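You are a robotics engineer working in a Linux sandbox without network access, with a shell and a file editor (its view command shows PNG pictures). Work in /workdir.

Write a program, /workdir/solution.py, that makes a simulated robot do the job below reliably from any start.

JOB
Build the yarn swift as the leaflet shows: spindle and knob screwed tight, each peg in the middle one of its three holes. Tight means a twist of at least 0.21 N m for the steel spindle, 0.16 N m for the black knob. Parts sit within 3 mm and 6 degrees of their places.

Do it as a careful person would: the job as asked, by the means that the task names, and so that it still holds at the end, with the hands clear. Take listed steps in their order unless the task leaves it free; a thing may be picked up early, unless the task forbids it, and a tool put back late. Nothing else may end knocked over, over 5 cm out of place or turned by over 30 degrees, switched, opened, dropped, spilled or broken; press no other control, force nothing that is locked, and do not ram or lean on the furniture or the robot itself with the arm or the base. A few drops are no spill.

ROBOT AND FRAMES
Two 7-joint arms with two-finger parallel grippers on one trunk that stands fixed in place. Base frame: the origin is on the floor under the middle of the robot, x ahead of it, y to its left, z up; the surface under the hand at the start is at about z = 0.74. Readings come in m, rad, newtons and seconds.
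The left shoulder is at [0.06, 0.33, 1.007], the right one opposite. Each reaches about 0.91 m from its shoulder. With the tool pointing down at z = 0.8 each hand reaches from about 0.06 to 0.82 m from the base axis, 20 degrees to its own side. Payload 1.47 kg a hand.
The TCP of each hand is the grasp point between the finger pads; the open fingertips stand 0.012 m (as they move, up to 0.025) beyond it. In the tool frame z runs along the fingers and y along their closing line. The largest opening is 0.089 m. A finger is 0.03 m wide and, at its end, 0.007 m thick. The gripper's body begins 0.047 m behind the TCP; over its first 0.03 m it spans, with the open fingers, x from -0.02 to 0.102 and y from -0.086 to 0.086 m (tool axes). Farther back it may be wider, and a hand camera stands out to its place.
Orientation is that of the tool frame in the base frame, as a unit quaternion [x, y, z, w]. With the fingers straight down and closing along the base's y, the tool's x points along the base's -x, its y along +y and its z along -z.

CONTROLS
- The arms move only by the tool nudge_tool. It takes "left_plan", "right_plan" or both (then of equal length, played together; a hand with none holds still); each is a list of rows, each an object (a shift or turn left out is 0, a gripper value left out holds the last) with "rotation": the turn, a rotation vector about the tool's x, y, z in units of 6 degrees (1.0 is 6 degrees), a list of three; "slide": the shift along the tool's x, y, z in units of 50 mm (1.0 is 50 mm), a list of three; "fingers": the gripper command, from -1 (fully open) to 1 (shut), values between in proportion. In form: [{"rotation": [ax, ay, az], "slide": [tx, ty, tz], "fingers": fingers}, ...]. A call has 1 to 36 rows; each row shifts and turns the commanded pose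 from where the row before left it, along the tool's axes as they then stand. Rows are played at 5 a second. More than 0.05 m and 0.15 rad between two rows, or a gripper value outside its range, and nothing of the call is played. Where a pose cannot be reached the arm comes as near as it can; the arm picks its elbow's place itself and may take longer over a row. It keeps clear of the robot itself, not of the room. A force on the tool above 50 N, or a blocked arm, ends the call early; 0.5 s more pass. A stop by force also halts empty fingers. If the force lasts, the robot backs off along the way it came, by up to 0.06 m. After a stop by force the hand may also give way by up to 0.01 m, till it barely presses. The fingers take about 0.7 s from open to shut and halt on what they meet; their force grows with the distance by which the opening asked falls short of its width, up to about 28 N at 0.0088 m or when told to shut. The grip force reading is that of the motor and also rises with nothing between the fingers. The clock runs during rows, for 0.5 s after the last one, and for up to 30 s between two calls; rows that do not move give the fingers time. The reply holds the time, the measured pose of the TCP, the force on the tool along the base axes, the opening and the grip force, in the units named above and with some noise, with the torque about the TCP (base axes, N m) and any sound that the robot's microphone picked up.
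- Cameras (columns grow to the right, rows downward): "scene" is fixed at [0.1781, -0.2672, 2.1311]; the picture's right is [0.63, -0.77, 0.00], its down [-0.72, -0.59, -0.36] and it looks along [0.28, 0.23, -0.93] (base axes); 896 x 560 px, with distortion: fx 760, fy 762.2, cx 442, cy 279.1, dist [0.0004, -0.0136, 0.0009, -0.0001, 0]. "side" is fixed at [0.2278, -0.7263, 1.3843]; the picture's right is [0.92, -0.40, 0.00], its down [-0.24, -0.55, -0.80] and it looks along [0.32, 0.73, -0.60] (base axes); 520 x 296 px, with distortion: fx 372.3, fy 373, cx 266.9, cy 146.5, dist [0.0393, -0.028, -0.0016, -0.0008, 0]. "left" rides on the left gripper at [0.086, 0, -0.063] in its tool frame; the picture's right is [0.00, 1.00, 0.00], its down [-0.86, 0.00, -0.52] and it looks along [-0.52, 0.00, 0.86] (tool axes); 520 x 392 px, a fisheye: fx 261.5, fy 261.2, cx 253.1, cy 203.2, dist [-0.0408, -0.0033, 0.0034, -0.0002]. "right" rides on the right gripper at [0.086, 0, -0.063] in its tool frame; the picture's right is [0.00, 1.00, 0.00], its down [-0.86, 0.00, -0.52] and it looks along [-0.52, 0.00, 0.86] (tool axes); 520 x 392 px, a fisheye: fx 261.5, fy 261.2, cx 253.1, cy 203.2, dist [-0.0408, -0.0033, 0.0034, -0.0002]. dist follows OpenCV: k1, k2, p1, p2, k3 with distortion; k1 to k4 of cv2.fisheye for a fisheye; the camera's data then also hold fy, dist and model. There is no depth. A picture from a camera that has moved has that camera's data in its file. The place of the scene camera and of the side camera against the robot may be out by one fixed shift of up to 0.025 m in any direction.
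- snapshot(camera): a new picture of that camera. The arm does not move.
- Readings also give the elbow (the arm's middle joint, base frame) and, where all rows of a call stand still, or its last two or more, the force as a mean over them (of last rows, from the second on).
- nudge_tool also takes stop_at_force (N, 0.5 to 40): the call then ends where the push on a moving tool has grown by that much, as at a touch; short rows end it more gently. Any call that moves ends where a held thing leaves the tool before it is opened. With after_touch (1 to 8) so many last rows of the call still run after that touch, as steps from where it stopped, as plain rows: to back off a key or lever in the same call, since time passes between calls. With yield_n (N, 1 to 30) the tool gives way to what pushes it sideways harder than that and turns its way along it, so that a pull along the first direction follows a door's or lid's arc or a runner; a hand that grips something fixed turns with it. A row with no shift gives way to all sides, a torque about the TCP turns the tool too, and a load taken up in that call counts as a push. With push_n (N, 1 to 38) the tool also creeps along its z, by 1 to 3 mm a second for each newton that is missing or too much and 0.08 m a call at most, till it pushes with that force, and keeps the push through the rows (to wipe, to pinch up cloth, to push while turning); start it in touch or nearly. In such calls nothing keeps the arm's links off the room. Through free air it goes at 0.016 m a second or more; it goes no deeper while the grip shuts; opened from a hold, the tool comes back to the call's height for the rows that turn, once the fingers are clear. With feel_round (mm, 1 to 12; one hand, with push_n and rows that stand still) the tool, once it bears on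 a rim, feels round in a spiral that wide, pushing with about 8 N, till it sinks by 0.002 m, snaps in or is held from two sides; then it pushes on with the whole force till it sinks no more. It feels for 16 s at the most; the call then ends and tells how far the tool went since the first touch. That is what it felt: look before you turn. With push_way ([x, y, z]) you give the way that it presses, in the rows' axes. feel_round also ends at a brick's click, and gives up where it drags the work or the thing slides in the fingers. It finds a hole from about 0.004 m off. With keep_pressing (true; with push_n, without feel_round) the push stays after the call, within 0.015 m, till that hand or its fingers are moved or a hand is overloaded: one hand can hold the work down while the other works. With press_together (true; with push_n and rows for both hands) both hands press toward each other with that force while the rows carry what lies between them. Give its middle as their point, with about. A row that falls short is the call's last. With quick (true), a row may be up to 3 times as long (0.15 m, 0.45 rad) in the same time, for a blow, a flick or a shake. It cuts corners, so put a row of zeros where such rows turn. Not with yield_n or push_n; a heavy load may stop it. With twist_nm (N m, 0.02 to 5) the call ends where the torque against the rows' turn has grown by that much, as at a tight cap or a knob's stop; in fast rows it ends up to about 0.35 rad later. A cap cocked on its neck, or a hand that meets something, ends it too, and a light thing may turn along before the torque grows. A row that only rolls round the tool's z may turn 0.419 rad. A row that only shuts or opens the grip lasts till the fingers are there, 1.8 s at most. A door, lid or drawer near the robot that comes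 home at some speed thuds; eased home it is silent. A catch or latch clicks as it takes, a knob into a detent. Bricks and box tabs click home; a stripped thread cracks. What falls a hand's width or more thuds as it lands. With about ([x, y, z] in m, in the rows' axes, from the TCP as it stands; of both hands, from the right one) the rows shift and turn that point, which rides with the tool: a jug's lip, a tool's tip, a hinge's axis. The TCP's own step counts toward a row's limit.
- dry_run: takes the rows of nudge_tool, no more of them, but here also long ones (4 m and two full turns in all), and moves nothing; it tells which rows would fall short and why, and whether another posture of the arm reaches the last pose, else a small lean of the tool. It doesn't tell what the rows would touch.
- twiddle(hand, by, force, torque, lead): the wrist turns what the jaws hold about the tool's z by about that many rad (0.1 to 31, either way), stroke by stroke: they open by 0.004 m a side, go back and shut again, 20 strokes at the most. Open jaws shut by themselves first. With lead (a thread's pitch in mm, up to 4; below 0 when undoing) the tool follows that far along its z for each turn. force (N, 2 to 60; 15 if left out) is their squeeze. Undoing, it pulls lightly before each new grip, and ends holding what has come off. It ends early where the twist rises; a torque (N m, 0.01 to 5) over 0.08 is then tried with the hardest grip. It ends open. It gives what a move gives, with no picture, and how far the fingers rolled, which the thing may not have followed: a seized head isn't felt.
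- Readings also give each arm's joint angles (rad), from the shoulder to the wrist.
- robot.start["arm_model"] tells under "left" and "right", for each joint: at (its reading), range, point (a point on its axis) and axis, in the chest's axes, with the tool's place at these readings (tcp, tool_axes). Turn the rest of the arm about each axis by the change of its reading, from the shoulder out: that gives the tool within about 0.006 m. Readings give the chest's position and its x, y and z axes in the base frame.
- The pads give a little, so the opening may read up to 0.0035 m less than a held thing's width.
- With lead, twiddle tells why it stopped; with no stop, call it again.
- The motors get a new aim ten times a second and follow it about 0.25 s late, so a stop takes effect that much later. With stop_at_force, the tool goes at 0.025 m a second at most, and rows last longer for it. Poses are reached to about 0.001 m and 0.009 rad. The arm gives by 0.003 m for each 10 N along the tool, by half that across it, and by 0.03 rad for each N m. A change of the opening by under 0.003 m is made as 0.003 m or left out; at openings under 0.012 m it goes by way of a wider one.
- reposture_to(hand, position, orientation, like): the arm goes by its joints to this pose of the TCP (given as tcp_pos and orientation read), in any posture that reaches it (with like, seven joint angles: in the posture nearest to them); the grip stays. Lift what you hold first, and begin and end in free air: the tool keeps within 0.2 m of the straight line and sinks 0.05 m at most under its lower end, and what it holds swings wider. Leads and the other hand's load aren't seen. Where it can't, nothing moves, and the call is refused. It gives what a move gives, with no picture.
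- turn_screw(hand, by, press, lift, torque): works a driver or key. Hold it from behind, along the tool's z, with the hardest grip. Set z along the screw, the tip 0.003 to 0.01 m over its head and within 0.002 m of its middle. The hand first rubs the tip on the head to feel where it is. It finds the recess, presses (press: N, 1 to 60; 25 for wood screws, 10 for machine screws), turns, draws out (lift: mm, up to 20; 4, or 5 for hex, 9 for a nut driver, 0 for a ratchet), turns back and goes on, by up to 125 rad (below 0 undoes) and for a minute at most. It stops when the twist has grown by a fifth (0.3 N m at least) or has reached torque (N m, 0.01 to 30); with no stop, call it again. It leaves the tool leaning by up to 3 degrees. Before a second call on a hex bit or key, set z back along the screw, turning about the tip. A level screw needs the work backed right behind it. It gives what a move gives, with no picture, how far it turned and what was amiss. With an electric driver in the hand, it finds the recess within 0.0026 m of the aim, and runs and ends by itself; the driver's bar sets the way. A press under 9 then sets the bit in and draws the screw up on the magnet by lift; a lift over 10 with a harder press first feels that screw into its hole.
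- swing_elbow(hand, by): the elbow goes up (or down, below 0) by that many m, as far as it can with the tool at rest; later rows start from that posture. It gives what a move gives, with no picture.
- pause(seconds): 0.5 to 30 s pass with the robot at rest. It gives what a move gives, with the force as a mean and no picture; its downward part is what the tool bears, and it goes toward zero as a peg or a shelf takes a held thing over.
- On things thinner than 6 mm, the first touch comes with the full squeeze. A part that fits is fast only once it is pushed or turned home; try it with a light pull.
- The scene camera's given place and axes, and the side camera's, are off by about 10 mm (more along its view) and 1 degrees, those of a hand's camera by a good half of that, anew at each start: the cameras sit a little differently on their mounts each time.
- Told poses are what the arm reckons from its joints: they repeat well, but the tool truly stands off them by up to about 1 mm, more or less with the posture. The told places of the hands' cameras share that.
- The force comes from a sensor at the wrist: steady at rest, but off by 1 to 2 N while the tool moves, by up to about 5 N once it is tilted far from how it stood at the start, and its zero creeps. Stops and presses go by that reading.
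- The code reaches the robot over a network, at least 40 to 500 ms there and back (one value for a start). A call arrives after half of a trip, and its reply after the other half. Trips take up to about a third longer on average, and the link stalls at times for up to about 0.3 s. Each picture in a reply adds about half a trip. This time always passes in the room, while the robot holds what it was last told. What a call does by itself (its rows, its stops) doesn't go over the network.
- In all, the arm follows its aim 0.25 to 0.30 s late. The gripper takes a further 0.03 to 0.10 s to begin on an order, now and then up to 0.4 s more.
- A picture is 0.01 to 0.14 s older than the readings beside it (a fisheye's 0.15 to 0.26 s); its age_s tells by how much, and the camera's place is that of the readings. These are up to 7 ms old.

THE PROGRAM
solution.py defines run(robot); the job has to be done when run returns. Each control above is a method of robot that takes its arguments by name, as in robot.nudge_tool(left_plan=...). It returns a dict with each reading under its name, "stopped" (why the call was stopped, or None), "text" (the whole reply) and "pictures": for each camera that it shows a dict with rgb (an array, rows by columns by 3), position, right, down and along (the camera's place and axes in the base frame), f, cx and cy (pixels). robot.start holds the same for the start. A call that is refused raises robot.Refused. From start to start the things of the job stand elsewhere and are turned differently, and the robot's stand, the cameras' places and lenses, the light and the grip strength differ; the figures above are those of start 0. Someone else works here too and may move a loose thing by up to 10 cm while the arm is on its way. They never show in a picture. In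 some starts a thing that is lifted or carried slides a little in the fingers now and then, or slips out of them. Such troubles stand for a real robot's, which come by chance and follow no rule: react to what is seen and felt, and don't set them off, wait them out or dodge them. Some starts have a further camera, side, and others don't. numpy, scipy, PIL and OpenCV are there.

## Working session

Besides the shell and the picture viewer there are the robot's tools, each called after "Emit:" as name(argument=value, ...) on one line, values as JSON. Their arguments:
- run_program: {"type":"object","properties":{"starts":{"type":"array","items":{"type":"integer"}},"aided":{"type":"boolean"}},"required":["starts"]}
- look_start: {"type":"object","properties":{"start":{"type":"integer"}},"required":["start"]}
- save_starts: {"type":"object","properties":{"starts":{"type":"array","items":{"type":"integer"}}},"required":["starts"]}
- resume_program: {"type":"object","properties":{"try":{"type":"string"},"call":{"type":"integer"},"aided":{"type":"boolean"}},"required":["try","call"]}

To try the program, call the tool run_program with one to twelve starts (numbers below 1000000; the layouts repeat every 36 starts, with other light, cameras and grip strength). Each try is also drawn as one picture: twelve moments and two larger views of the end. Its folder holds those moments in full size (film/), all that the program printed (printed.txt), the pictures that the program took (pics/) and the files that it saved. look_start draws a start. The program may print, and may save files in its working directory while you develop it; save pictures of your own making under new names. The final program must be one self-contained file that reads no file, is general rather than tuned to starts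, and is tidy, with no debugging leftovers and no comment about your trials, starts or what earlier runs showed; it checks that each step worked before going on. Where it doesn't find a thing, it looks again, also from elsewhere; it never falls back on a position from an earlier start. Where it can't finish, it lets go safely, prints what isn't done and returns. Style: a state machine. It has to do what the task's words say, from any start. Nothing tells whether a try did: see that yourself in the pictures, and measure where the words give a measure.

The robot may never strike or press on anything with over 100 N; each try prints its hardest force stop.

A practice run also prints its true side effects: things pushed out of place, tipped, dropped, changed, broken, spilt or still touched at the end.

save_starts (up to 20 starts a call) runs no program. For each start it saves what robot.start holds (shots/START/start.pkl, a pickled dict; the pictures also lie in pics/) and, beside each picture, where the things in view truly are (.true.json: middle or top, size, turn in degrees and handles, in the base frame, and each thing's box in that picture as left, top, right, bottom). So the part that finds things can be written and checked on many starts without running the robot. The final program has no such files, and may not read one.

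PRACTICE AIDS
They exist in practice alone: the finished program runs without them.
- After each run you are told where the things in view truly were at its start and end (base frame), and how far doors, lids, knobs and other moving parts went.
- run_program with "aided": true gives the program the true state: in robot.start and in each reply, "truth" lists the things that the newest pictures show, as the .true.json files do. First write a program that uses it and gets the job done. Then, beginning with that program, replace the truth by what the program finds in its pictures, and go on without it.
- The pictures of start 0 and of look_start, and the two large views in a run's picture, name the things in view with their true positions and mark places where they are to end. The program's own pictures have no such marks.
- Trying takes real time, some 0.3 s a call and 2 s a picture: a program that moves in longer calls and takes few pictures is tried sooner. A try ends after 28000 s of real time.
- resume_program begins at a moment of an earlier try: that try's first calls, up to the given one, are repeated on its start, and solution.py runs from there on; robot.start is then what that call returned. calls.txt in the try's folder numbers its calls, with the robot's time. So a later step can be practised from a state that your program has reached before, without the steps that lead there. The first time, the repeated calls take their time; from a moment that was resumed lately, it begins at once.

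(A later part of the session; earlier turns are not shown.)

```bash
cd /workdir; cat src/b_vision.py
```

```text
# ---------------------------------------------------------------------------------------------
# Pictures
# ---------------------------------------------------------------------------------------------

WARM = ("beech", "walnut", "brass")


def ramp(value, low, high):
    return np.clip((value - low) / (high - low), 0, 1).astype(np.float32)


def sample(image, pixels):
    pixels = np.asarray(pixels, np.float32)
    return cv2.remap(image, pixels[..., 0], pixels[..., 1], cv2.INTER_LINEAR, borderMode=cv2.BORDER_REPLICATE)


def told_mount(picture, tool_pose):
    """The camera's pose in the tool frame, as the robot tells it."""
    axes = Rotation.from_matrix(np.c_[picture["right"], picture["down"], picture["along"]]).as_matrix()
    return inverse(tool_pose) @ pose(axes, picture["position"])


class View:
    """A hand camera's picture, with the grippers as they stood when it was taken."""

    def __init__(self, picture, hand, mount, grippers):
        self.hand, self.grippers = hand, grippers
        self.tool = grippers[HANDS.index(hand)].pose
        self.pose = self.tool @ mount
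        self.focal = np.array([picture["f"], picture.get("fy", picture["f"])])
        self.centre = np.array([picture["cx"], picture["cy"]])
        self.lens = np.r_[picture["dist"][3::-1], 1.0]
        self.rgb = cv2.GaussianBlur(np.asarray(picture["rgb"], np.float32), (0, 0), 0.6)
        self.size = np.array(self.rgb.shape[1::-1])
        self.classify()

    @property
    def eye(self):
        return self.pose[:3, 3]

    def pixels(self, points, camera=None):
        q = apply(inverse(self.pose if camera is None else camera), points)
        off_axis = norm(q[..., :2]) + 1e-12
        angle = np.arctan2(off_axis, q[..., 2])
        return q[..., :2] * (angle * np.polyval(self.lens, angle ** 2) / off_axis)[..., None] * self.focal + self.centre

    def rays(self, pixels):
        q = (pixels - self.centre) / self.focal
        reach = angle = norm(q) + 1e-12
        for _ in range(6):
            angle = reach / np.polyval(self.lens, angle ** 2)
        local = np.concatenate([q * (np.sin(angle) / reach)[..., None], np.cos(angle)[..., None]], -1)
        return local @ self.pose[:3, :3].T

    def shows(self, pixels, margin=4):
        inside = ((pixels > margin) & (pixels < self.size - 1 - margin)).all(-1)
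        return inside & (norm((pixels - self.centre) / self.focal) < 0.98)

    @cached_property
    def grain(self):
        """The strength of the edge at each pixel, times the cosine and sine of twice its direction."""
        down, right = np.gradient(np.log(cv2.GaussianBlur(self.rgb, (0, 0), 0.7) + 8), axis=(0, 1))
        strength = (right ** 2 + down ** 2).sum(2) + 0.04 ** 2
        return np.dstack([(right ** 2 - down ** 2).sum(2), 2 * (right * down).sum(2)]) * (self.open / strength)[..., None]

    def classify(self):
        """Sorts the pixels into materials by their tint against the table's."""
        logs = np.log(cv2.GaussianBlur(self.rgb, (0, 0), 0.7) + 4)
        orange, red = logs[..., 0] - logs[..., 2], logs[..., 0] - logs[..., 1]
        rows, columns = np.mgrid[2:self.size[1]:4, 2:self.size[0]:4]
        grid = np.stack([columns, rows], -1)
        rays = self.rays(grid)
        hidden = np.any([np.isfinite(body.cast(self.eye, rays.reshape(-1, 3))) for body in self.grippers], 0)
        hidden = cv2.dilate(hidden.reshape(rows.shape).astype(np.uint8), np.ones((5, 5)))
        self.open = 1 - cv2.resize(hidden.astype(np.float32), tuple(self.size))
        spots = self.eye + rays * ((TABLE - self.eye[2]) / np.minimum(rays[..., 2], -0.01))[..., None]
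        table = (self.shows(grid) & (hidden == 0) & (orange[rows, columns] < 0.42)
                 & (np.abs(spots[..., 0] - 0.53) < 0.25) & (np.abs(spots[..., 1]) < 0.36))
        tints = [np.median(t[rows, columns][table]) for t in (orange, red)] if table.sum() > 300 else (0.12, 0.02)
        orange, red = orange - tints[0], red - tints[1]
        self.warmth = self.rgb[..., 0] - np.float32(np.exp(tints[0] + 0.05)) * self.rgb[..., 2]
        warm = ramp(orange, 0.28, 0.45)
        walnut = ramp(red - 0.10 - 0.37 * orange, -0.02, 0.02)
        brass = ramp(0.30 * orange - red, -0.03, 0.03)
        self.light = logs[..., 1]
        self.materials = {"warm": warm, "walnut": warm * walnut, "brass": warm * brass,
                          "beech": warm * (1 - walnut) * (1 - brass),
                          "coloured": np.maximum(warm, ramp(np.maximum(np.abs(red), -orange), 0.25, 0.4))}


# ---------------------------------------------------------------------------------------------
# Fitting a part's outline to pictures
# ---------------------------------------------------------------------------------------------

@dataclass
class Trace:
    """Points of a part's outline in one view, and where the picture has its edges beside them."""
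    view: View
    points: np.ndarray
    outward: np.ndarray
    normals: np.ndarray
    edges: np.ndarray
    found: np.ndarray

    def misses(self, part_pose, camera=None):
        """How many pixels each point lies outside of its edge."""
        return (self.view.pixels(apply(part_pose, self.points), camera) * self.normals).sum(1) - self.edges


def outline(view, body, others):
    """The part's visible outline and hole rims.

    Gives the points and their outward directions in the part's frame, the same in the picture,
    and which of them have shade beyond them.
    """
    shape, eye = body.shape, apply(inverse(body.pose), view.eye)
    points, tangents, facing = shape.edges
    flanks = shape.flanks(eye)
    points, tangents = np.vstack([points, flanks]), np.vstack([tangents, np.tile(UP, (len(flanks), 1))])
    facing = np.r_[facing, np.zeros(len(flanks))]
    depth, rays = norm(points - eye), unit(points - eye)
    across = unit(np.cross(rays, tangents))
    ahead, behind = (shape.cast(eye, rays + side * 2e-4 * across) for side in (1, -1))
    rim = (facing * rays[:, 2] < -0.3) & (ahead > depth - 0.5 * MM)
    keep = rim | ((facing == 0) & (np.isfinite(ahead) != np.isfinite(behind)))
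    sign = np.where(rim, np.sign((across * np.cross(UP, tangents)).sum(1)), np.where(np.isfinite(ahead), -1, 1))
    shaded = rim
    if shape.material == "walnut" and len(shape.boxes):
        # Dark side faces merge with their shadows, so the top face's border is used as well.
        up, half = np.rint(body.pose[2, :3]), np.ptp(shape.corners, axis=0) / 2
        from_top = points - shape.middle - up * half
        crease = ~keep & (np.abs(from_top @ up) < 0.1 * MM) & (np.abs(from_top) > half - 0.1 * MM).any(1)
        keep, shaded, sign = keep | crease, rim | crease, np.where(crease, np.sign((across * from_top).sum(1)), sign)
    points, rim, shaded, depth, outward = (a[keep] for a in (points, rim, shaded, depth, across * sign[:, None]))
    rays, across = rays[keep] @ body.pose[:3, :3].T, outward @ body.pose[:3, :3].T
    pixels = view.pixels(view.eye + rays)
    along = unit(view.pixels(view.eye + rays + 1e-3 * np.cross(across, rays)) - pixels)
    normals = along[:, ::-1] * [1, -1]
    normals *= np.sign(((view.pixels(view.eye + rays + 1e-3 * across) - pixels) * normals).sum(1))[:, None]

    keep = view.shows(pixels)
    inner, outer = unit(rays - 0.008 * across), unit(rays + 0.012 * across)
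    for other in others + (view.grippers if body.kind != "fingertips" else []):
        towards = other.middle - view.eye
        if other is body or not keep.any() or norm(np.cross(rays[keep], towards)).min() > other.shape.radius + 0.01:
            continue
        beside = other.cast(view.eye, outer)
        keep &= np.minimum(other.cast(view.eye, inner), beside) > depth
        alike = {shape.material, other.shape.material}
        if alike <= set(WARM) or alike == {"black"}:
            keep &= rim | np.isinf(beside)
    return points[keep], outward[keep], pixels[keep], normals[keep], shaded[keep]


def trace(view, body, others, reach):
    """Looks for the part's edges within reach pixels of where they should be."""
    points, outward, pixels, normals, shaded = outline(view, body, others)
    if len(points) < 6:
        return None
    offsets = np.arange(-reach - 2.5, reach + 2.51, 0.5)
    spots = pixels[:, None] + normals[:, None] * offsets[:, None]
    rgb = sample(view.rgb, spots)

    def fall(profile):
        return profile[:, :-4] - profile[:, 4:]

    if body.shape.material in WARM:
        warmth = sample(view.warmth, spots)
        rough = np.maximum(shaded[:, None] * fall(np.log(rgb[..., 0] + 20)) / 0.2, fall(warmth / (rgb[..., 0] + 30)) / 0.08)
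        fine = fall(warmth)
    elif body.shape.material == "black":
        rough, fine = -fall(np.log(rgb[..., 0] + 8)) / 0.09, -fall(rgb[..., 0])
    else:
        rough = fine = np.abs(fall(np.log(rgb + 8))).max(-1) / 0.06
    offsets = offsets[2:-2]
    peak = (rough[:, 3:-3] >= rough[:, 2:-4]) & (rough[:, 3:-3] >= rough[:, 4:-2])
    merit = np.minimum(rough[:, 3:-3], 2.0) * peak * np.exp(-0.5 * (offsets[3:-3] / reach) ** 2)
    best = merit.argmax(1) + 3
    rows = np.arange(len(best))
    window = best[:, None] + np.arange(-3, 4)
    mass = fine[rows[:, None], window]
    mass = np.maximum(mass - 0.5 * mass.max(1, keepdims=True), 0) + 1e-9
    where = (mass * offsets[window]).sum(1) / mass.sum(1)
    found = (rough[rows, best] > 1) & (merit.max(1) > 0)
    return Trace(view, points, outward, normals, (pixels * normals).sum(1) + where, found)


def solve(errors, traces, spread, tolerance, x):
    """A robust least-squares step from x. errors(x): the traces' errors; spread: x's prior about zero."""
    weights = np.concatenate([t.found * min(1.0, 30 / max(t.found.sum(), 1)) / 0.4 ** 2 for t in traces])
    start = errors(x)
    slopes = np.array([(errors(x + 1e-3 * step) - start) / 1e-3 for step in np.diag(spread)]).T
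    step = np.zeros(len(x))
    for scale in tolerance * np.array([4, 2, 1, 1, 1]):
        weighed = slopes.T * weights / (1 + ((start + slopes @ step) / scale) ** 2) ** 2
        step = -np.linalg.solve(weighed @ slopes + np.eye(len(x)), weighed @ start + x / spread)
    return x + step * spread


@dataclass
class Match:
    """A fitted part. share: how much of its outline the pictures bear out, in the worst direction."""
    body: Body
    share: float
    count: int
    shown: int

    def __bool__(self):
        return bool(self.share > (0.42 if self.body.shape.material in ("steel", "paper") else 0.5) and self.count >= 12)

    @property
    def refuted(self):
        """Whether the pictures show the place well, and the part is not there."""
        return self.shown >= 25 and self.share < 0.3


def judge(body, views, others, riders=()):
    agree, weights = [np.zeros(0)], [np.zeros((0, 3))]
    for each, view in itertools.product([body, *riders], views):
        slack = np.clip(0.9 * MM * view.focal[0] / norm(each.middle - view.eye), 1.0, 1.7)
        if t := trace(view, each, others, round(3 * slack)):
            agree.append(t.found * ramp(np.abs(t.misses(each.pose)) / slack, 2.2, 1.0))
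            weights.append((t.outward @ each.pose[:3, :3].T @ body.pose[:3, :3]) ** 2)
    agree, weights = np.concatenate(agree), np.vstack(weights)
    shares = (agree @ weights + 4 * agree.sum() / max(len(agree), 1)) / (weights.sum(0) + 4)
    return Match(body, shares.min(), int(agree.sum()), len(agree))


def fit(body, views, others, spread, axes=None, reaches=(8, 5, 3, 3), riders=()):
    """Fits a part, and riders that are joined to it, to the views.

    spread: how far it may shift (mm) along, and turn (degrees) about, each of the axes.
    """
    spread = np.r_[np.array(spread) * [MM, MM, MM, DEG, DEG, DEG], 0.5] + 1e-7
    frame, group = pose(axes, body.middle), [body, *riders]
    others = [other for other in others if other not in group]

    def change(y):
        return frame @ shift(*y[:3]) @ turn(*y[3:6]) @ inverse(frame)

    def errors(y):
        move = change(y)
        return np.concatenate([t.misses(move @ each.pose) + y[6] for each, t in traces])

    x = np.zeros(7)
    for reach in (*reaches, None):
        now = [each.at(change(x) @ each.pose) for each in group]
        traces = [(each, t) for each, placed in zip(group, now) for view in views
                  if reach and (t := trace(view, placed, others + now, reach))]
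        if not traces:
            return judge(now[0], views, others + now, now[1:])
        x = solve(errors, [t for _, t in traces], spread, 0.25 * reach, x)


LYING, STANDING = (15, 15, 0, 0, 0, 8), (1, 1, 1, 1, 1, 0)


# ---------------------------------------------------------------------------------------------
# Searching the table
# ---------------------------------------------------------------------------------------------

CELL = 2 * MM
WHOLE_TABLE = np.array([[0.15, -0.62], [1.0, 0.62]])


class Plan:
    """The views laid onto a level plane, as maps whose rows run along x and columns along y."""

    def __init__(self, views, bounds, height, known):
        self.origin = np.maximum(bounds[0], WHOLE_TABLE[0])
        counts = np.maximum(np.ceil((np.minimum(bounds[1], WHOLE_TABLE[1]) - self.origin) / CELL), 2).astype(int)
        self.spots = np.dstack([*(np.mgrid[:counts[0], :counts[1]] * CELL + self.origin[:, None, None]),
                                np.full(counts, height)])
        self.layers = []
        for view in views:
            pixels = view.pixels(self.spots)
            steep = (view.eye[2] - height) / norm(self.spots - view.eye)
            weight = (view.shows(pixels) * sample(view.open, pixels) * ramp(steep, 0.4, 1.0) ** 2).astype(np.float32)
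            taken = np.zeros(counts, np.uint8)
            for body in known:
                for hull in body.shape.hulls:
                    corners = apply(body.pose, hull)
                    stretch = (view.eye[2] - height) / np.maximum(view.eye[2] - corners[:, 2:], 0.01)
                    cells = ((view.eye + (corners - view.eye) * stretch)[:, :2] - self.origin) / CELL
                    cv2.fillConvexPoly(taken, cv2.convexHull(np.rint(cells[:, ::-1]).astype(np.int32)), 1)
            if weight.any():
                self.layers.append((view, pixels, weight, 1 - cv2.dilate(taken, np.ones((3, 3)))))

    def evidence(self, material):
        """From 0 to 1, how much each cell looks like the material and belongs to no known part."""
        total, weights = (np.zeros(self.spots.shape[:2], np.float32) for _ in range(2))
        for view, pixels, weight, free in self.layers:
            if material in view.materials:
                looks = sample(view.materials[material], pixels)
            else:
                light = sample(view.light, pixels)
                looks = 1 - cv2.dilate(sample(view.materials["coloured"], pixels), np.ones((3, 3)))
                if material == "black":
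                    looks *= ramp(cv2.morphologyEx(light, cv2.MORPH_BLACKHAT, np.ones((25, 25))), 0.08, 0.35)
                elif material == "steel":
                    closed, opened = (cv2.morphologyEx(light, op, np.ones((7, 7))) for op in (cv2.MORPH_CLOSE, cv2.MORPH_OPEN))
                    looks *= ramp(closed - opened, 0.06, 0.4)
                else:
                    looks *= ramp(np.roll(light, -2, 0) - np.roll(light, 2, 0), 0.08, 0.3)
            total += weight * looks * free
            weights += weight * (0.15 + 0.85 * free)
        return total / (weights + 0.02)


def stencil(body):
    """A filter that rewards the body's footprint and marks down the band around it."""
    half = int(body.shape.radius / CELL) + 7
    inside = np.zeros((2 * half + 1, 2 * half + 1), np.uint8)
    for hull in body.shape.hulls:
        cells = apply(body.pose, hull)[:, 1::-1] / CELL + half
        cv2.fillConvexPoly(inside, cv2.convexHull(np.rint(cells * 16).astype(np.int32)), 1, shift=4)
    away = cv2.distanceTransform(1 - inside, cv2.DIST_L2, 3)
    band = (away > 2) & (away <= 6)
    return (inside / inside.sum() - 0.7 * band / band.sum()).astype(np.float32)


def headings(kind, attitude):
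    """The turns about the vertical that make a part in this attitude look different."""
    shape = SHAPES[kind]
    if len(shape.drums) and abs(attitude[2, 2]) > 0.99:
        return [0.0]
    both_ways = kind in ("spindle", "peg", "knob", "block")
    return np.arange(0, 360 if both_ways else 180, 4 if shape.radius > 0.07 else 12) * DEG


def candidates(kind, attitude, views, known, bounds, floor, most):
    """The likeliest poses for a part that lies in this attitude on a surface at height floor."""
    lying = part(kind, resting(kind, attitude))
    top = apply(lying.pose, lying.shape.corners)[:, 2].max()
    plan = Plan(views, bounds, floor + (0.03 if top > 0.05 else 0.45 * top if kind == "spindle" else 0.8 * top), known)
    evidence = plan.evidence(lying.shape.material)
    best, yaw = np.zeros_like(evidence), np.zeros_like(evidence)
    for angle in headings(kind, attitude):
        merit = cv2.filter2D(evidence, -1, stencil(lying.at(turn(z=angle) @ lying.pose)), borderType=cv2.BORDER_CONSTANT)
        yaw[merit > best] = angle
        best = np.maximum(best, merit)
    found = []
    while len(found) < most and best.max() > 0.15:
        row, column = np.unravel_index(best.argmax(), best.shape)
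        found.append(shift(*plan.spots[row, column, :2], floor) @ turn(z=yaw[row, column]) @ lying.pose)
        cv2.circle(best, (int(column), int(row)), 10, 0, -1)
    return found


def search_clutter(views, known):
    """Points over whatever coloured thing is on the table and is none of the known ones."""
    plan = Plan(views, WHOLE_TABLE, TABLE + 0.02, known)
    cells = cv2.morphologyEx((plan.evidence("coloured") > 0.5).astype(np.uint8), cv2.MORPH_OPEN, np.ones((7, 7)))
    return plan.spots[cells > 0] + 0.04 * UP


def sweep(body, views, reach):
    """The body shifted, within reach, to where its outline lies best along edges, and how well."""
    steps = np.arange(-reach, reach + MM, CELL)
    steps = np.array(np.meshgrid(steps, steps, [0.0])).reshape(3, -1).T
    merit = np.zeros(len(steps))
    for view in views:
        points, _, _, normals, _ = (a[::2] for a in outline(view, body, []))
        if len(points):
            grain = sample(view.grain, view.pixels(apply(body.pose, points) + steps[:, None]))
            merit += (grain * np.c_[normals[:, 0] ** 2 - normals[:, 1] ** 2, 2 * normals.prod(1)]).sum((1, 2))
    return merit.max(), body.at(moved(body.pose, steps[merit.argmax()]))


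def best_swept(guesses, views, reach, most):
    swept = sorted((sweep(guess, views, reach) for guess in guesses), key=lambda result: -result[0])
    return [body for _, body in swept[:most]]


def nearest(views, place, count, reach=1.0):
    """The views that show the place from closest by."""
    showing = [view for view in views if view.shows(view.pixels(place), 15) and norm(view.eye - place) < reach]
    return sorted(showing, key=lambda view: norm(view.eye - place))[:count]


def around(place, reach):
    return np.array([place[:2] - reach, place[:2] + reach])


def best_of(matches, known):
    matches = [m for m in matches if m and all(overlap(m.body, other) < 4 * MM for other in known)]
    return max(matches, key=lambda m: m.share * m.count ** 0.25).body if matches else None


def search(kind, attitudes, views, known, bounds=WHOLE_TABLE, floor=TABLE, most=3):
    """The best fitting part of this kind that is not among the known ones, or None."""
    guesses = [part(kind, guess) for attitude in attitudes
               for guess in candidates(kind, attitude, views, known, bounds, floor, most)]
    if kind not in ("spindle", "peg"):
        return best_of([fit(guess, views, known, LYING) for guess in guesses], known)
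    matches = []
    for guess in guesses:
        turns = [guess.at(turned_about(guess.pose, guess.middle, (end + angle) * DEG))
                 for end in (0, 180) for angle in range(-15, 16, 5)]
        matches += [fit(body, views, known, LYING, reaches=(4, 3, 3))
                    for body in best_swept(turns, nearest(views, guess.middle, 3), 16 * MM, 2)]
    return best_of(matches, known)


def search_spindle_at(block, views, known):
    """The spindle where it stands with its collar on the block or lies beside it, or None."""
    guesses = [part("spindle", block.pose @ shift(x * MM, y * MM, 5 * MM)) for x in range(-80, 81, 40) for y in (-40, 0, 40)]
    guesses = best_swept(guesses, nearest(views, block.middle, 3), 22 * MM, 4)
    matches = [fit(guess, views, known, (6, 6, 0.5, 3, 3, 0), reaches=(5, 4, 3, 3)) for guess in guesses]
    lying = search("spindle", ATTITUDES["spindle"][:1], views, known, around(block.place, 0.22))
    return best_of(matches + ([judge(lying, views, known)] if lying else []), known)


def search_leaflet(views, known):
    """The leaflet, found by its long bright lower edge at the back of the table, or None."""
    plan = Plan(views, WHOLE_TABLE, TABLE, known)
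    evidence = plan.evidence("paper")
    guesses = []
    for angle in np.arange(-20, 21) * DEG:
        line = np.zeros((221, 221), np.float32)
        end = np.rint(105 * level(angle)[:2] * [1, -1]).astype(int)
        cv2.line(line, (110 - end).tolist(), (110 + end).tolist(), 1.0, 2)
        merit = cv2.filter2D(evidence, -1, line / line.sum(), borderType=cv2.BORDER_CONSTANT)
        merit[plan.spots[..., 0] < 0.6] = 0
        spot = plan.spots[np.unravel_index(merit.argmax(), merit.shape)]
        guesses.append((merit.max(), shift(*spot) @ turn(z=angle) @ turn(y=LEAFLET_LEAN)))
    guess = max(guesses, key=lambda g: g[0])[1]
    matches = [fit(part("leaflet", guess @ shift(y=aside)), views, known, LYING) for aside in (0, -0.02, 0.02)]
    best = max(matches, key=lambda m: m.count)
    return best.body if best else None


def search_block(views, known, bounds=WHOLE_TABLE):
    """The peg block, its spare hole toward its x, or None."""
    block = search("block", ATTITUDES["block"], views, known, bounds, most=2)
    if block is None:
        return None
    both = [block, block.at(block.pose @ turn(z=np.pi))]
    spots = np.vstack([apply(body.pose, body.shape.holes[:, :3]) for body in both])
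    lights = [sample(view.light, view.pixels(spots)[None])[0] for view in views
              if view.shows(view.pixels(spots)).all() and sample(view.open, view.pixels(spots)[None]).all()]
    return both[np.mean(lights, 0).argmin()] if lights else None


def overlap(body, other):
    """How deep two bodies reach into each other; below zero, the gap between them."""
    gap = norm(body.middle - other.middle) - body.shape.radius - other.shape.radius
    return -gap if gap > 0.03 else -other.distance(body.skin()).min()


def calibrate(views, bars, told):
    """Corrects the told mounts of both cameras by views of lying bars and of the open fingertips.

    The views and the bars are moved to suit.
    """
    spread = np.r_[np.tile([5 * MM, 5 * MM, 12 * MM] + [0.7 * DEG] * 3, 2), np.tile([0.02, 0.02, 0.1], len(bars)), 0.3]
    first = [body.pose for body in bars]

    def unpack(y):
        return ({hand: told[hand] @ shift(*step[:3]) @ turn(*step[3:]) for hand, step in zip(HANDS, y[:12].reshape(2, 6))},
                [shift(*step[:2]) @ turned_about(start, start[:3, 3], step[2])
                 for start, step in zip(first, y[12:-1].reshape(-1, 3))])

    def errors(y):
        mounts, poses = unpack(y)
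        return np.concatenate([t.misses(t.view.tool, t.view.tool @ mounts[t.view.hand]) if k is None else
                               t.misses(poses[k], t.view.tool @ mounts[t.view.hand]) + y[-1] for k, t in traces])

    x = np.zeros(len(spread))
    for reach in (14, 12, 9, 6, 5, 4, 3, 3, None):
        mounts, poses = unpack(x)
        for view in views:
            view.pose = view.tool @ mounts[view.hand]
        for body, new_pose in zip(bars, poses):
            body.pose = new_pose
        if reach:
            traces = [(k, trace(view, body, bars, reach)) for k, body in enumerate(bars) for view in views]
            if reach <= 6:
                traces += [(None, trace_fingertips(view, reach + 2)) for view in views]
            traces = [(k, t) for k, t in traces if t]
            x = solve(errors, [t for _, t in traces], spread, 0.25 * reach, x)
    return mounts


def trace_fingertips(view, reach):
    """The edges of the camera's own fingertips, fully open."""
    t = trace(view, Body("fingertips", FINGERTIPS, view.tool), [], reach)
    if t:
        x, y, z = t.points.T
        t.found &= (z > 1 * MM) | ((np.abs(y) < 45 * MM) & (x < 0) & (z > -18 * MM))
    return t
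```

```bash
cd /workdir; cat src/c_arms.py src/d_plan.py
```

```text
# ---------------------------------------------------------------------------------------------
# The arms
# ---------------------------------------------------------------------------------------------

ROW_SHIFT, ROW_TURN, ROW_ROLL = 0.05, 0.14, 0.41
STILL = {"slide": [0.0, 0.0, 0.0]}


class Mishap(Exception):
    """A step did not go as planned."""


def attitude_of(tool):
    """The tool's heading, and the rotation vector that swings it away from pointing straight down."""
    swing = unit(np.cross(-UP, tool[:3, 2])) * np.arccos(np.clip(-tool[2, 2], -1, 1))
    return bearing(-(turn(*-swing) @ tool)[:3, 0]), swing


class Arm:
    """One arm's kinematics. Its twist is the last joint's share of the tool's heading."""

    def __init__(self, start, hand):
        model = start["arm_model"][hand]
        chest = pose(np.array(start["chest axes"]).T, start["chest position"])
        self.side = SIDE[hand]
        self.zero, self.limits = np.array(model["at"]), np.array(model["range"])
        self.pivots = apply(chest, model["point"])
        self.axes = unit(np.array(model["axis"]) @ chest[:3, :3].T)
        self.home = chest @ pose(np.array(model["tool_axes"]).T, model["tcp"])

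    def azimuth(self, place):
        return bearing(place - self.pivots[0])

    def twist(self, tool):
        return wrap(attitude_of(tool)[0] - self.azimuth(tool[:3, 3]) - np.pi)

    def upright(self, place, twist=0.0):
        """The pose at this place that points straight down."""
        return moved(pointing_down(self.azimuth(place) + np.pi + twist), place)

    def strain(self, tool):
        """A cost for how awkward the pose is."""
        tilt = np.pi - lean(tool)
        if tilt > 95 * DEG or self.side * tool[1, 3] < -0.22 or (twist := abs(self.twist(tool))) > 155 * DEG:
            return np.inf
        wrist = norm((apply(tool, [0, 0, -0.25]) - self.pivots[0])[:2])
        return (twist / (100 * DEG)) ** 4 + (tilt / (45 * DEG)) ** 2 + 2 * wrist + 40 * max(wrist - 0.66, 0)

    def forward(self, angles):
        """The tool's pose, and each joint's pivot and axis."""
        chain, pivots, axes = np.eye(4), [], []
        for pivot, axis, angle in zip(self.pivots, self.axes, angles - self.zero):
            pivots.append(apply(chain, pivot))
            axes.append(chain[:3, :3] @ axis)
            step = turn(*axis * angle)
            step[:3, 3] = pivot - step[:3, :3] @ pivot
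            chain = chain @ step
        return chain @ self.home, np.array(pivots), np.array(axes)

    def solve(self, goal):
        """Joint angles with the elbow up that reach the pose with room to spare, or None."""
        angles = np.array([-self.side * self.azimuth(goal[:3, 3]), 0.3, 0, 1.6, 0, 1.2, self.side * self.twist(goal)])
        low, high = self.limits[:, 0] + [0.1, 0.1, 0.1, 0.4, 0.1, 0.1, 0.2], self.limits[:, 1] - 0.2
        for _ in range(30):
            tool, pivots, axes = self.forward(angles)
            error = np.r_[(goal - tool)[:3, 3], 0.3 * cv2.Rodrigues(goal[:3, :3] @ tool[:3, :3].T)[0].ravel()]
            if norm(error) < 1 * MM:
                return angles
            slopes = np.vstack([np.cross(axes, tool[:3, 3] - pivots).T, 0.3 * axes.T])
            step = slopes.T @ np.linalg.solve(slopes @ slopes.T + 4e-4 * np.eye(6), error)
            angles = np.clip(angles + step * min(1, 0.4 / np.abs(step).max()), low, high)
        return None

    def reaches(self, *poses):
        return all(np.isfinite(self.strain(tool)) and self.solve(tool) is not None for tool in poses)


def straight(start, goal, step):
    """Poses on the straight way to the goal, a row apart."""
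    way, rotation = (goal - start)[:3, 3], rotation_between(start, goal)
    count = int(max(norm(way) / step, norm(rotation) / ROW_TURN)) + 1
    return [moved(start @ turn(*rotation * k / count), way * k / count) for k in range(1, count + 1)]


def arc(start, centre, angle, step=ROW_TURN):
    """Poses that turn about the upright line through centre, a row apart."""
    count = int(abs(angle) / step) + 1
    return [turned_about(start, centre, angle * k / count) for k in range(1, count + 1)]


def fingers_row(opening):
    return {"fingers": float(np.clip(1 - 2 * opening / WIDEST, -1, 1))}


class Rig:
    """The robot's controls in terms of poses, and its latest readings."""

    def __init__(self, robot):
        self.robot, self.readings = robot, robot.start
        self.arms = {hand: Arm(robot.start, hand) for hand in HANDS}
        self.mounts = {hand: told_mount(robot.start["pictures"][hand], self.pose(hand)) for hand in HANDS}

    def pose(self, hand):
        return pose(Rotation.from_quat(self.readings[f"{hand}_orientation"]).as_matrix(), self.readings[f"{hand}_tcp_pos"])

    def opening(self, hand):
        return self.readings[f"{hand}_gripper_width"]

    def force(self, hand):
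        return np.array(self.readings[f"{hand}_contact_force"])

    def torque(self, hand, centre):
        """The mean torque on the resting tool about the upright line through centre."""
        samples = []
        for _ in range(2):
            self.call("pause", seconds=0.5)
            samples.append(self.readings[f"{hand}_moment"][2] + np.cross(self.pose(hand)[:3, 3] - centre, self.force(hand))[2])
        return np.mean(samples)

    def twist(self, hand):
        return SIDE[hand] * self.readings[f"{hand}_joint angles"][6]

    def gripper(self, hand):
        return Body("gripper", gripper(self.opening(hand)), self.pose(hand))

    def call(self, control, **arguments):
        """Runs a control. True if it stopped at the force or torque that was asked for."""
        try:
            self.readings = getattr(self.robot, control)(**arguments)
        except self.robot.Refused as refusal:
            raise Mishap(f"{control} was refused: {refusal}") from refusal
        stopped = self.readings["stopped"]
        if stopped and "asked" not in stopped:
            raise Mishap(stopped)
        return bool(stopped)

    def play(self, hand, rows, **options):
        return any(self.call("nudge_tool", **{f"{hand}_plan": rows[first:first + 36]}, **options)
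                   for first in range(0, len(rows), 36))

    def rows(self, hand, path):
        return [{"slide": ((inverse(a) @ b)[:3, 3] / ROW_SHIFT).tolist(),
                 "rotation": (rotation_between(a, b) / (6 * DEG)).tolist()}
                for a, b in zip([self.pose(hand)] + path, path)]

    def move(self, hand, goal, step=0.03, rest=0, **options):
        """Goes straight to the goal and rests there for so many rows."""
        return self.play(hand, self.rows(hand, straight(self.pose(hand), goal, step)) + [STILL] * rest, **options)

    def is_at(self, hand, goal, distance, angle):
        now = self.pose(hand)
        return norm((goal - now)[:3, 3]) < distance and norm(rotation_between(now, goal)) < angle

    def move_exactly(self, hand, goal):
        for _ in range(3):
            self.move(hand, goal, 0.02, rest=2)
            if self.is_at(hand, goal, 0.45 * MM, 0.4 * DEG):
                break

    def reposture(self, hand, goal):
        angles = self.arms[hand].solve(goal)
        if angles is None:
            raise Mishap(f"the {hand} arm cannot reach its goal")
        self.call("reposture_to", hand=hand, position=goal[:3, 3].tolist(), like=angles.tolist(),
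                  orientation=Rotation.from_matrix(goal[:3, :3]).as_quat().tolist())

    def set_fingers(self, hand, opening):
        self.play(hand, [fingers_row(opening)])

    def roll_rows(self, angle):
        count = int(abs(angle) / ROW_ROLL) + 1
        return [{"rotation": [0.0, 0.0, float(angle / count / (6 * DEG))]}] * count

    def look(self, hand, covers=()):
        """A view from a hand that has come to rest. covers: what else is in the picture and to be left out."""
        picture = self.robot.snapshot(camera=hand)["pictures"][hand]
        return View(picture, hand, self.mounts[hand], [*map(self.gripper, HANDS), *covers])


# ---------------------------------------------------------------------------------------------
# Ways to hold the parts
# ---------------------------------------------------------------------------------------------

ARMS, FEET = ("beech arm", "walnut arm"), ("beech foot", "walnut foot")
BARS = ARMS + FEET


@dataclass(eq=False)
class Grip:
    """The tool's pose in a part's frame. mounts: whether the part can be fitted while held so."""
    tool: np.ndarray
    width: float
    cost: float
    mounts: bool


def pinch(width, point, tilt=0, aside=0, depth=0, frame=np.eye(4), cost=0.0, mounts=False):
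    """A grip (mm, degrees) with a point of the part depth behind the fingertips and aside from their middle."""
    tool = frame @ moved(pointing_down(0, tilt * DEG), np.array(point) * MM)
    return Grip(tool @ shift(-aside * MM, 0, depth * MM - fingertip(width * MM)), width * MM, cost, mounts)


def bar_grips(shape, places, tilts, rolls=(0,)):
    """Grips across a bar's +x half. places: distances from its middle, below zero with the camera outside, and costs."""
    grips = []
    for (place, cost), tilt, roll in itertools.product(places, tilts, rolls):
        width, height = np.ptp(shape.corners, axis=0)[[2, 1] if roll % 180 else [1, 2]] / MM
        low = 2.5 + 15 * abs(np.sin(tilt * DEG)) - height / 2
        frame = shift(*shape.middle) @ turn(z=np.pi * (place < 0)) @ turn(x=roll * DEG)
        grips.append(pinch(width, (place, 0, low), tilt, frame=frame, cost=cost + abs(tilt) / 40, mounts=roll == 0))
    return grips


def drum_grips(width, height, mounts):
    """Grips across a round part from all slants, firm ones and ones that keep clear of the table."""
    return [pinch(width, (0, 0, height), tilt, aside, depth, mounts=mounts,
                  cost=0.5 + abs(np.sin(tilt * DEG)) + abs(aside) / 15 + (6 - depth) / 4)
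            for tilt in range(-180, 180, 12) for aside in (-9, 0, 9) for depth in (0.5, 2.5, 6)]


GRIPS = {kind: bar_grips(SHAPES[kind], ((42, 0), (-42, 0.8), (70, 2.5), (-70, 3.3)), (0, 15, -15, 30), (0, 90, -90, 180))
         for kind in BARS}
GRIPS.update({
    "spacer": [pinch(27, (0, 0, 12), mounts=True)] + drum_grips(27, 16, True),
    "ring": [pinch(26.5, (0, 0, 1.5), mounts=True)] + drum_grips(26.5, 4.5, True),
    "knob": [pinch(30, (0, 0, 6), mounts=True)] + drum_grips(30, 13, False),
    "spindle": [pinch(8, (0, 0, 75), mounts=True), pinch(8, (0, 0, 84), cost=1.5, mounts=True),
                *(pinch(29.5, (0, 0, 29), side * tilt, 0, 6, cost=abs(tilt - 90) / 40)
                  for side in (-1, 1) for tilt in (70, 90, 110)),
                *(pinch(16, (0, 0, radius), 0, aside, frame=shift(z=29 * MM) @ turn(x=np.pi / 2), cost=radius / 4 + abs(aside) / 12)
                  for radius in (7, 9) for aside in (-8, 0, 8)),
                *(pinch(8, (0, 0, place), side * 98, 0, 3.0, cost=1 + abs(place - 35) / 30)
                  for side in (-1, 1) for place in (1, 58, 68, 80, 95))],
    "peg": [pinch(14, (0, 0, 35), mounts=True), pinch(14, (0, 0, 44), cost=2.0, mounts=True),
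            *(pinch(14, (0, 0, place), side * 90, 0, 4, cost=place / 30) for side in (-1, 1) for place in (20, 50))],
})
FOOT_HOLDS = bar_grips(SHAPES["beech foot"], ((84, 0),), (-25, -33, -41, -50)) + \
    bar_grips(SHAPES["beech foot"], ((-84, 0.3),), (20, 33))
ARM_HOLDS = bar_grips(SHAPES["beech arm"], ((147, 0),), (0, -15, -30)) + \
    bar_grips(SHAPES["beech arm"], ((-147, 0.3),), (0, 15, 30))
COLLAR_HOLDS = [pinch(29.5, (0, 0, 28), -40, -8, 1.5), pinch(29.5, (0, 0, 28), -33, -8, 1.5, cost=0.5)]


@lru_cache(maxsize=None)
def symmetries(kind, step=15):
    """The turns, in a part's frame, that leave it looking the same."""
    if kind in BARS:
        return [np.eye(4), turn(z=np.pi)]
    middle = SHAPES[kind].middle
    flips = [np.eye(4), shift(*middle) @ turn(y=np.pi) @ shift(*-middle)][:2 if kind in ("spacer", "ring") else 1]
    return [flip @ turn(z=angle * DEG) for flip in flips for angle in range(0, 360, step)]


# ---------------------------------------------------------------------------------------------
# Planning
# ---------------------------------------------------------------------------------------------

HOVER = 55 * MM
STANDOFF = 65 * MM


class Relief:
    """A height map of what stands on the table. The hands come to everything from straight above."""

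    ORIGIN, SIZE = np.array([-0.1, -0.8]), np.array([650, 800])
    CROWDING = ((0, 8.0), (1, 4.0), (2, 2.0), (3, 1.0), (5, 0.3), (7, 0.0))

    def __init__(self, points):
        heights = np.full(self.SIZE, TABLE, np.float32)
        np.maximum.at(heights, self.cells(points), points[:, 2])
        self.maps = {0: cv2.morphologyEx(heights, cv2.MORPH_CLOSE, np.ones((5, 5)))}

    def cells(self, points):
        cells = np.clip(np.rint((points[..., :2] - self.ORIGIN) / CELL).astype(int), 0, self.SIZE - 1)
        return cells[..., 0], cells[..., 1]

    def widened(self, margin):
        if margin not in self.maps:
            self.maps[margin] = cv2.dilate(self.maps[0], cv2.getStructuringElement(cv2.MORPH_ELLIPSE, (2 * margin + 1,) * 2))
        return self.maps[margin]

    def rise(self, points, margin=12):
        """How far the points must rise to be over everything within margin cells of them."""
        return (self.widened(margin)[self.cells(points)] - points[:, 2]).max()

    def crowding(self, tool, opening):
        """A cost for how close the gripper comes to things beside it; infinity if it touches."""
        skin = gripper(opening).skin
        points = apply(tool, skin)
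        points[:, 2] -= 4 * MM * ramp(fingertip(opening) - skin[:, 2], 0.01, 0.04)
        cells, crowding = self.cells(points), np.inf
        for margin, cost in self.CROWDING:
            if (self.widened(margin)[cells] > points[:, 2] - 0.5 * MM).any():
                break
            crowding = cost
        return crowding

    def distances(self):
        """How far each cell is from the nearest thing."""
        return cv2.distanceTransform((self.maps[0] < TABLE + 2 * MM).astype(np.uint8), cv2.DIST_L2, 5) * CELL


@dataclass
class Stance:
    """A hand at a part that is turned by variant, and how wide the hand opens there."""
    cost: float
    hand: str
    grip: Grip
    variant: np.ndarray
    opening: float

    def tool(self, part_pose):
        return part_pose @ self.variant @ self.grip.tool


@dataclass
class Transfer:
    """How a part is taken and set down. With a meeting it changes hands there, in the receiver's stance."""
    cost: float
    take: Stance
    give: Stance
    meeting: np.ndarray = None
    receiver: Stance = None


def cheapest(options):
    return min((option for option in options if option), key=lambda option: option.cost, default=None)


@lru_cache(maxsize=None)
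def shared_grips(kind, first, second):
    """The turns of the second grip at which a hand can take the part over from one with the first."""
    def gap(relative, openings, backs):
        points = apply(relative, gripper(openings[1]).skin)
        return min(gripper(openings[0]).distance(points + back).min() for back in backs)

    variants, ways = [], (0, 0.5 * STANDOFF, STANDOFF)
    for variant in symmetries(kind, 45):
        relative = inverse(first.tool) @ variant @ second.tool
        if (gap(relative, (first.width, second.width + 0.024), [-way * relative[:3, 2] for way in ways]) > 5 * MM
                and gap(relative, (first.width + 0.016, second.width), [way * UP for way in ways]) > 5 * MM):
            variants.append(variant)
    return variants


class Planner:
    """Chooses stances among the things on the table. The targets are about to be gripped."""

    def __init__(self, arms, obstacles, targets=()):
        self.arms = arms
        self.bare = Relief(obstacles)
        self.full = Relief(np.vstack([obstacles] + [body.skin() for body in targets])) if targets else self.bare

    def stance(self, hand, grip, part_pose, variants, taking=True, rise=HOVER, sequel=lambda tool: []):
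        """The best stance with this grip, or None. sequel: the poses that the hand goes on to."""
        arm, relief, best = self.arms[hand], self.full if taking else self.bare, None
        tools = [part_pose @ variant @ grip.tool for variant in variants]
        strains = [max(map(arm.strain, [tool, *sequel(tool)])) for tool in tools]
        for k in np.argsort(strains):
            limit, later = best.cost if best else np.inf, sequel(tools[k])
            if strains[k] >= limit:
                break
            shut = max(self.bare.crowding(tool, grip.width) for tool in [tools[k], *later])
            if strains[k] + shut >= limit:
                continue
            crowding, opening = min((relief.crowding(tools[k], grip.width + play) + abs(play - 0.022) * 10, grip.width + play)
                                    for play in (0.030, 0.022, 0.016, 0.012, 0.008))
            cost = strains[k] + max(shut, crowding)
            if cost < limit and arm.reaches(tools[k], moved(tools[k], rise * UP), *later[-1:]):
                best = Stance(cost, hand, grip, variants[k], opening)
        return best

    def hold(self, hands, grips, part_pose, variants, **options):
        """The best stance of any of the hands with any of the grips, or None."""
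        stances = [self.stance(hand, grip, part_pose, variants, **options) for hand in hands for grip in grips]
        return min(filter(None, stances), key=lambda stance: stance.cost + stance.grip.cost, default=None)

    def carry(self, body, grips, goal, variants, hands=HANDS, **options):
        """The best way to take the part to the goal in one hand, or None."""
        best = None
        for grip, hand in itertools.product(sorted(grips, key=lambda grip: grip.cost), hands):
            if best and grip.cost + 2.0 >= best.cost:
                break
            take = self.stance(hand, grip, body.pose, symmetries(body.kind))
            if give := take and self.stance(hand, grip, goal, variants, False, **options):
                best = cheapest([best, Transfer(grip.cost + take.cost + give.cost, take, give)])
        return best

    def hand_over(self, body, grips, goal, variants, hands=HANDS, **options):
        """The best way to take the part in one hand and bring it to the goal in the other, or None."""
        takes = [self.stance(OTHER[hand], grip, body.pose, symmetries(body.kind)) for hand in hands for grip in GRIPS[body.kind]]
        gives = [self.stance(hand, grip, goal, variants, False, **options) for hand in hands for grip in grips]
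        pairs = [Transfer(take.cost + take.grip.cost + give.cost + give.grip.cost, take, give)
                 for take, give in itertools.product(filter(None, takes), filter(None, gives)) if take.hand != give.hand]
        for pair in sorted(pairs, key=lambda pair: pair.cost):
            for variant, meeting in self.meetings(body, pair):
                pair.meeting, pair.receiver = meeting, Stance(0.0, pair.give.hand, pair.give.grip, variant, pair.give.grip.width + 0.024)
                return pair
        return None

    def meetings(self, body, pair):
        """Poses in the air at which both hands can hold the part, with the turn of the receiver's grip."""
        giver, receiver, options = self.arms[pair.take.hand], self.arms[pair.give.hand], []
        first = pair.take.grip.tool
        for variant in shared_grips(body.kind, pair.take.grip, pair.give.grip):
            second = variant @ pair.give.grip.tool
            across, down = unit((first - second)[:3, 2]), (first + second)[:3, 2]
            downs = [unit(down)] if norm(down) > 0.3 else [unit(np.cross(across, side * first[:3, 1])) for side in (-1, 1)]
            for down, heading, x, y in itertools.product(downs, (60, 90, 120), (0.42, 0.52), (-0.1, 0.0, 0.1)):
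                upright = pose(np.array([across, np.cross(across, down), -down]))
                meeting = shift(x, y, TABLE + 0.15) @ turn(z=-giver.side * heading * DEG) @ upright @ shift(*-body.shape.middle)
                options.append((giver.strain(meeting @ first) + receiver.strain(meeting @ second) + abs(y), variant, meeting))
        for cost, variant, meeting in sorted(options, key=lambda option: option[0]):
            tools = [meeting @ first, meeting @ variant @ pair.give.grip.tool]
            if np.isfinite(cost):
                points = np.vstack([body.at(meeting).skin()] + [apply(tool, gripper(0.06).skin) for tool in tools])
                lift = (max(self.bare.rise(points), TABLE + 0.04 - points[:, 2].min()) + 0.025) * UP
                if all(arm.reaches(moved(tool, lift), moved(tool, lift) @ shift(z=-STANDOFF))
                       for arm, tool in zip((giver, receiver), tools)):
                    yield variant, moved(meeting, lift)

    def free_spots(self, body, attitude, area, site, keep_out, for_both):
        """Poses in which the part can lie on a clear spot away from the site, the best first."""
        distances, spots = self.bare.distances(), []
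        places = np.mgrid[area[0, 0]:area[1, 0]:0.015, area[0, 1]:area[1, 1]:0.015, TABLE:TABLE + 0.5].reshape(3, -1).T
        near, far = np.sort([norm((places - arm.pivots[0])[:, :2]) for arm in self.arms.values()], 0)
        costs = norm(places - body.middle) + 4 * np.maximum((far if for_both else near) - 0.62, 0) + 4 * np.maximum(0.3 - near, 0)
        for angle in np.arange(0, 360, 15) * DEG:
            lying = turn(z=angle) @ resting(body.kind, attitude)
            skin = apply(lying, body.shape.skin)[:, :2]
            points = places[:, None, :2] + np.unique(np.rint(skin / 0.012), axis=0) * 0.012
            room = np.minimum(distances[self.bare.cells(points)], norm(points - site[:2]) - keep_out + 0.03).min(1)
            inside = ((points > area[0]) & (points < area[1])).all((1, 2))
            merit = np.where(inside & (room > 0.025), costs + 8 * np.maximum(0.05 - room, 0), np.inf)
            spots.append((merit.min(), moved(lying, places[merit.argmin()])))
        spots.sort(key=lambda spot: spot[0])
        turns = symmetries(body.kind, 90) if len(body.shape.drums) and abs(attitude[2, 2]) < 0.99 else [np.eye(4)]
        return [spot @ each for merit, spot in spots if np.isfinite(merit) and merit < spots[0][0] + 0.12 for each in turns]

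    def viewpoint(self, place, hands, points, avoid):
        """A hand and a pose for it that looks at the place from a heading unlike those to avoid.

        The points ride on the tool and stay clear of everything.
        """
        options = []
        for hand, heading, tilt in itertools.product(hands, np.arange(0, 360, 20) * DEG, np.array([-15, 0, 15]) * DEG):
            tool = pointing_down(heading, tilt)
            tool = moved(tool, place + [0, 0, 0.01] - apply(tool, [-0.03, 0, 0.13]))
            tool = moved(tool, max(self.bare.rise(apply(tool, points)) + 0.03, 0) * UP)
            alike = sum(abs(wrap(heading - other)) < 70 * DEG for other in avoid)
            options.append((self.arms[hand].strain(tool) + 3 * alike + 10 * tool[2, 3], hand, tool))
        for _, hand, tool in sorted(options, key=lambda option: option[0]):
            if self.arms[hand].reaches(tool):
                return hand, tool
        raise Mishap("no hand can look at that place")

    def route(self, hand, start, goal, points, floor):
        """Poses a row apart that take the points, which ride on the tool, over everything on the way."""
        arm = self.arms[hand]
        ends = [np.r_[tool[:3, 3], arm.twist(tool), attitude_of(tool)[1]] for tool in (start, goal)]
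        change = ends[1] - ends[0]
        turning = abs(change[3] + arm.azimuth(goal[:3, 3]) - arm.azimuth(start[:3, 3]))
        count = int(max(norm(change[:3]) / 0.035, np.hypot(turning, norm(change[4:])) / 0.125)) + 1
        tools = [moved(turn(*v[4:]) @ pose(arm.upright(v[:3], v[3])[:3, :3]), v[:3]) for v in np.linspace(*ends, count + 1)]
        heights = []
        for tool in tools:
            placed = apply(tool, points)
            heights.append(tool[2, 3] + max(self.bare.rise(placed) + 0.015, floor - placed[:, 2].min(), 0))
        heights = np.minimum(np.maximum.accumulate(heights), np.maximum.accumulate(heights[::-1])[::-1])
        heights = cv2.dilate(heights, np.ones(3)).ravel()
        corners = [start] + [moved(tool, (height - tool[2, 3]) * UP) for tool, height in zip(tools, heights)] + [goal]
        return [step for a, b in zip(corners, corners[1:]) if not np.allclose(a, b, atol=0.3 * MM)
                for step in straight(a, b, 0.045)]
```

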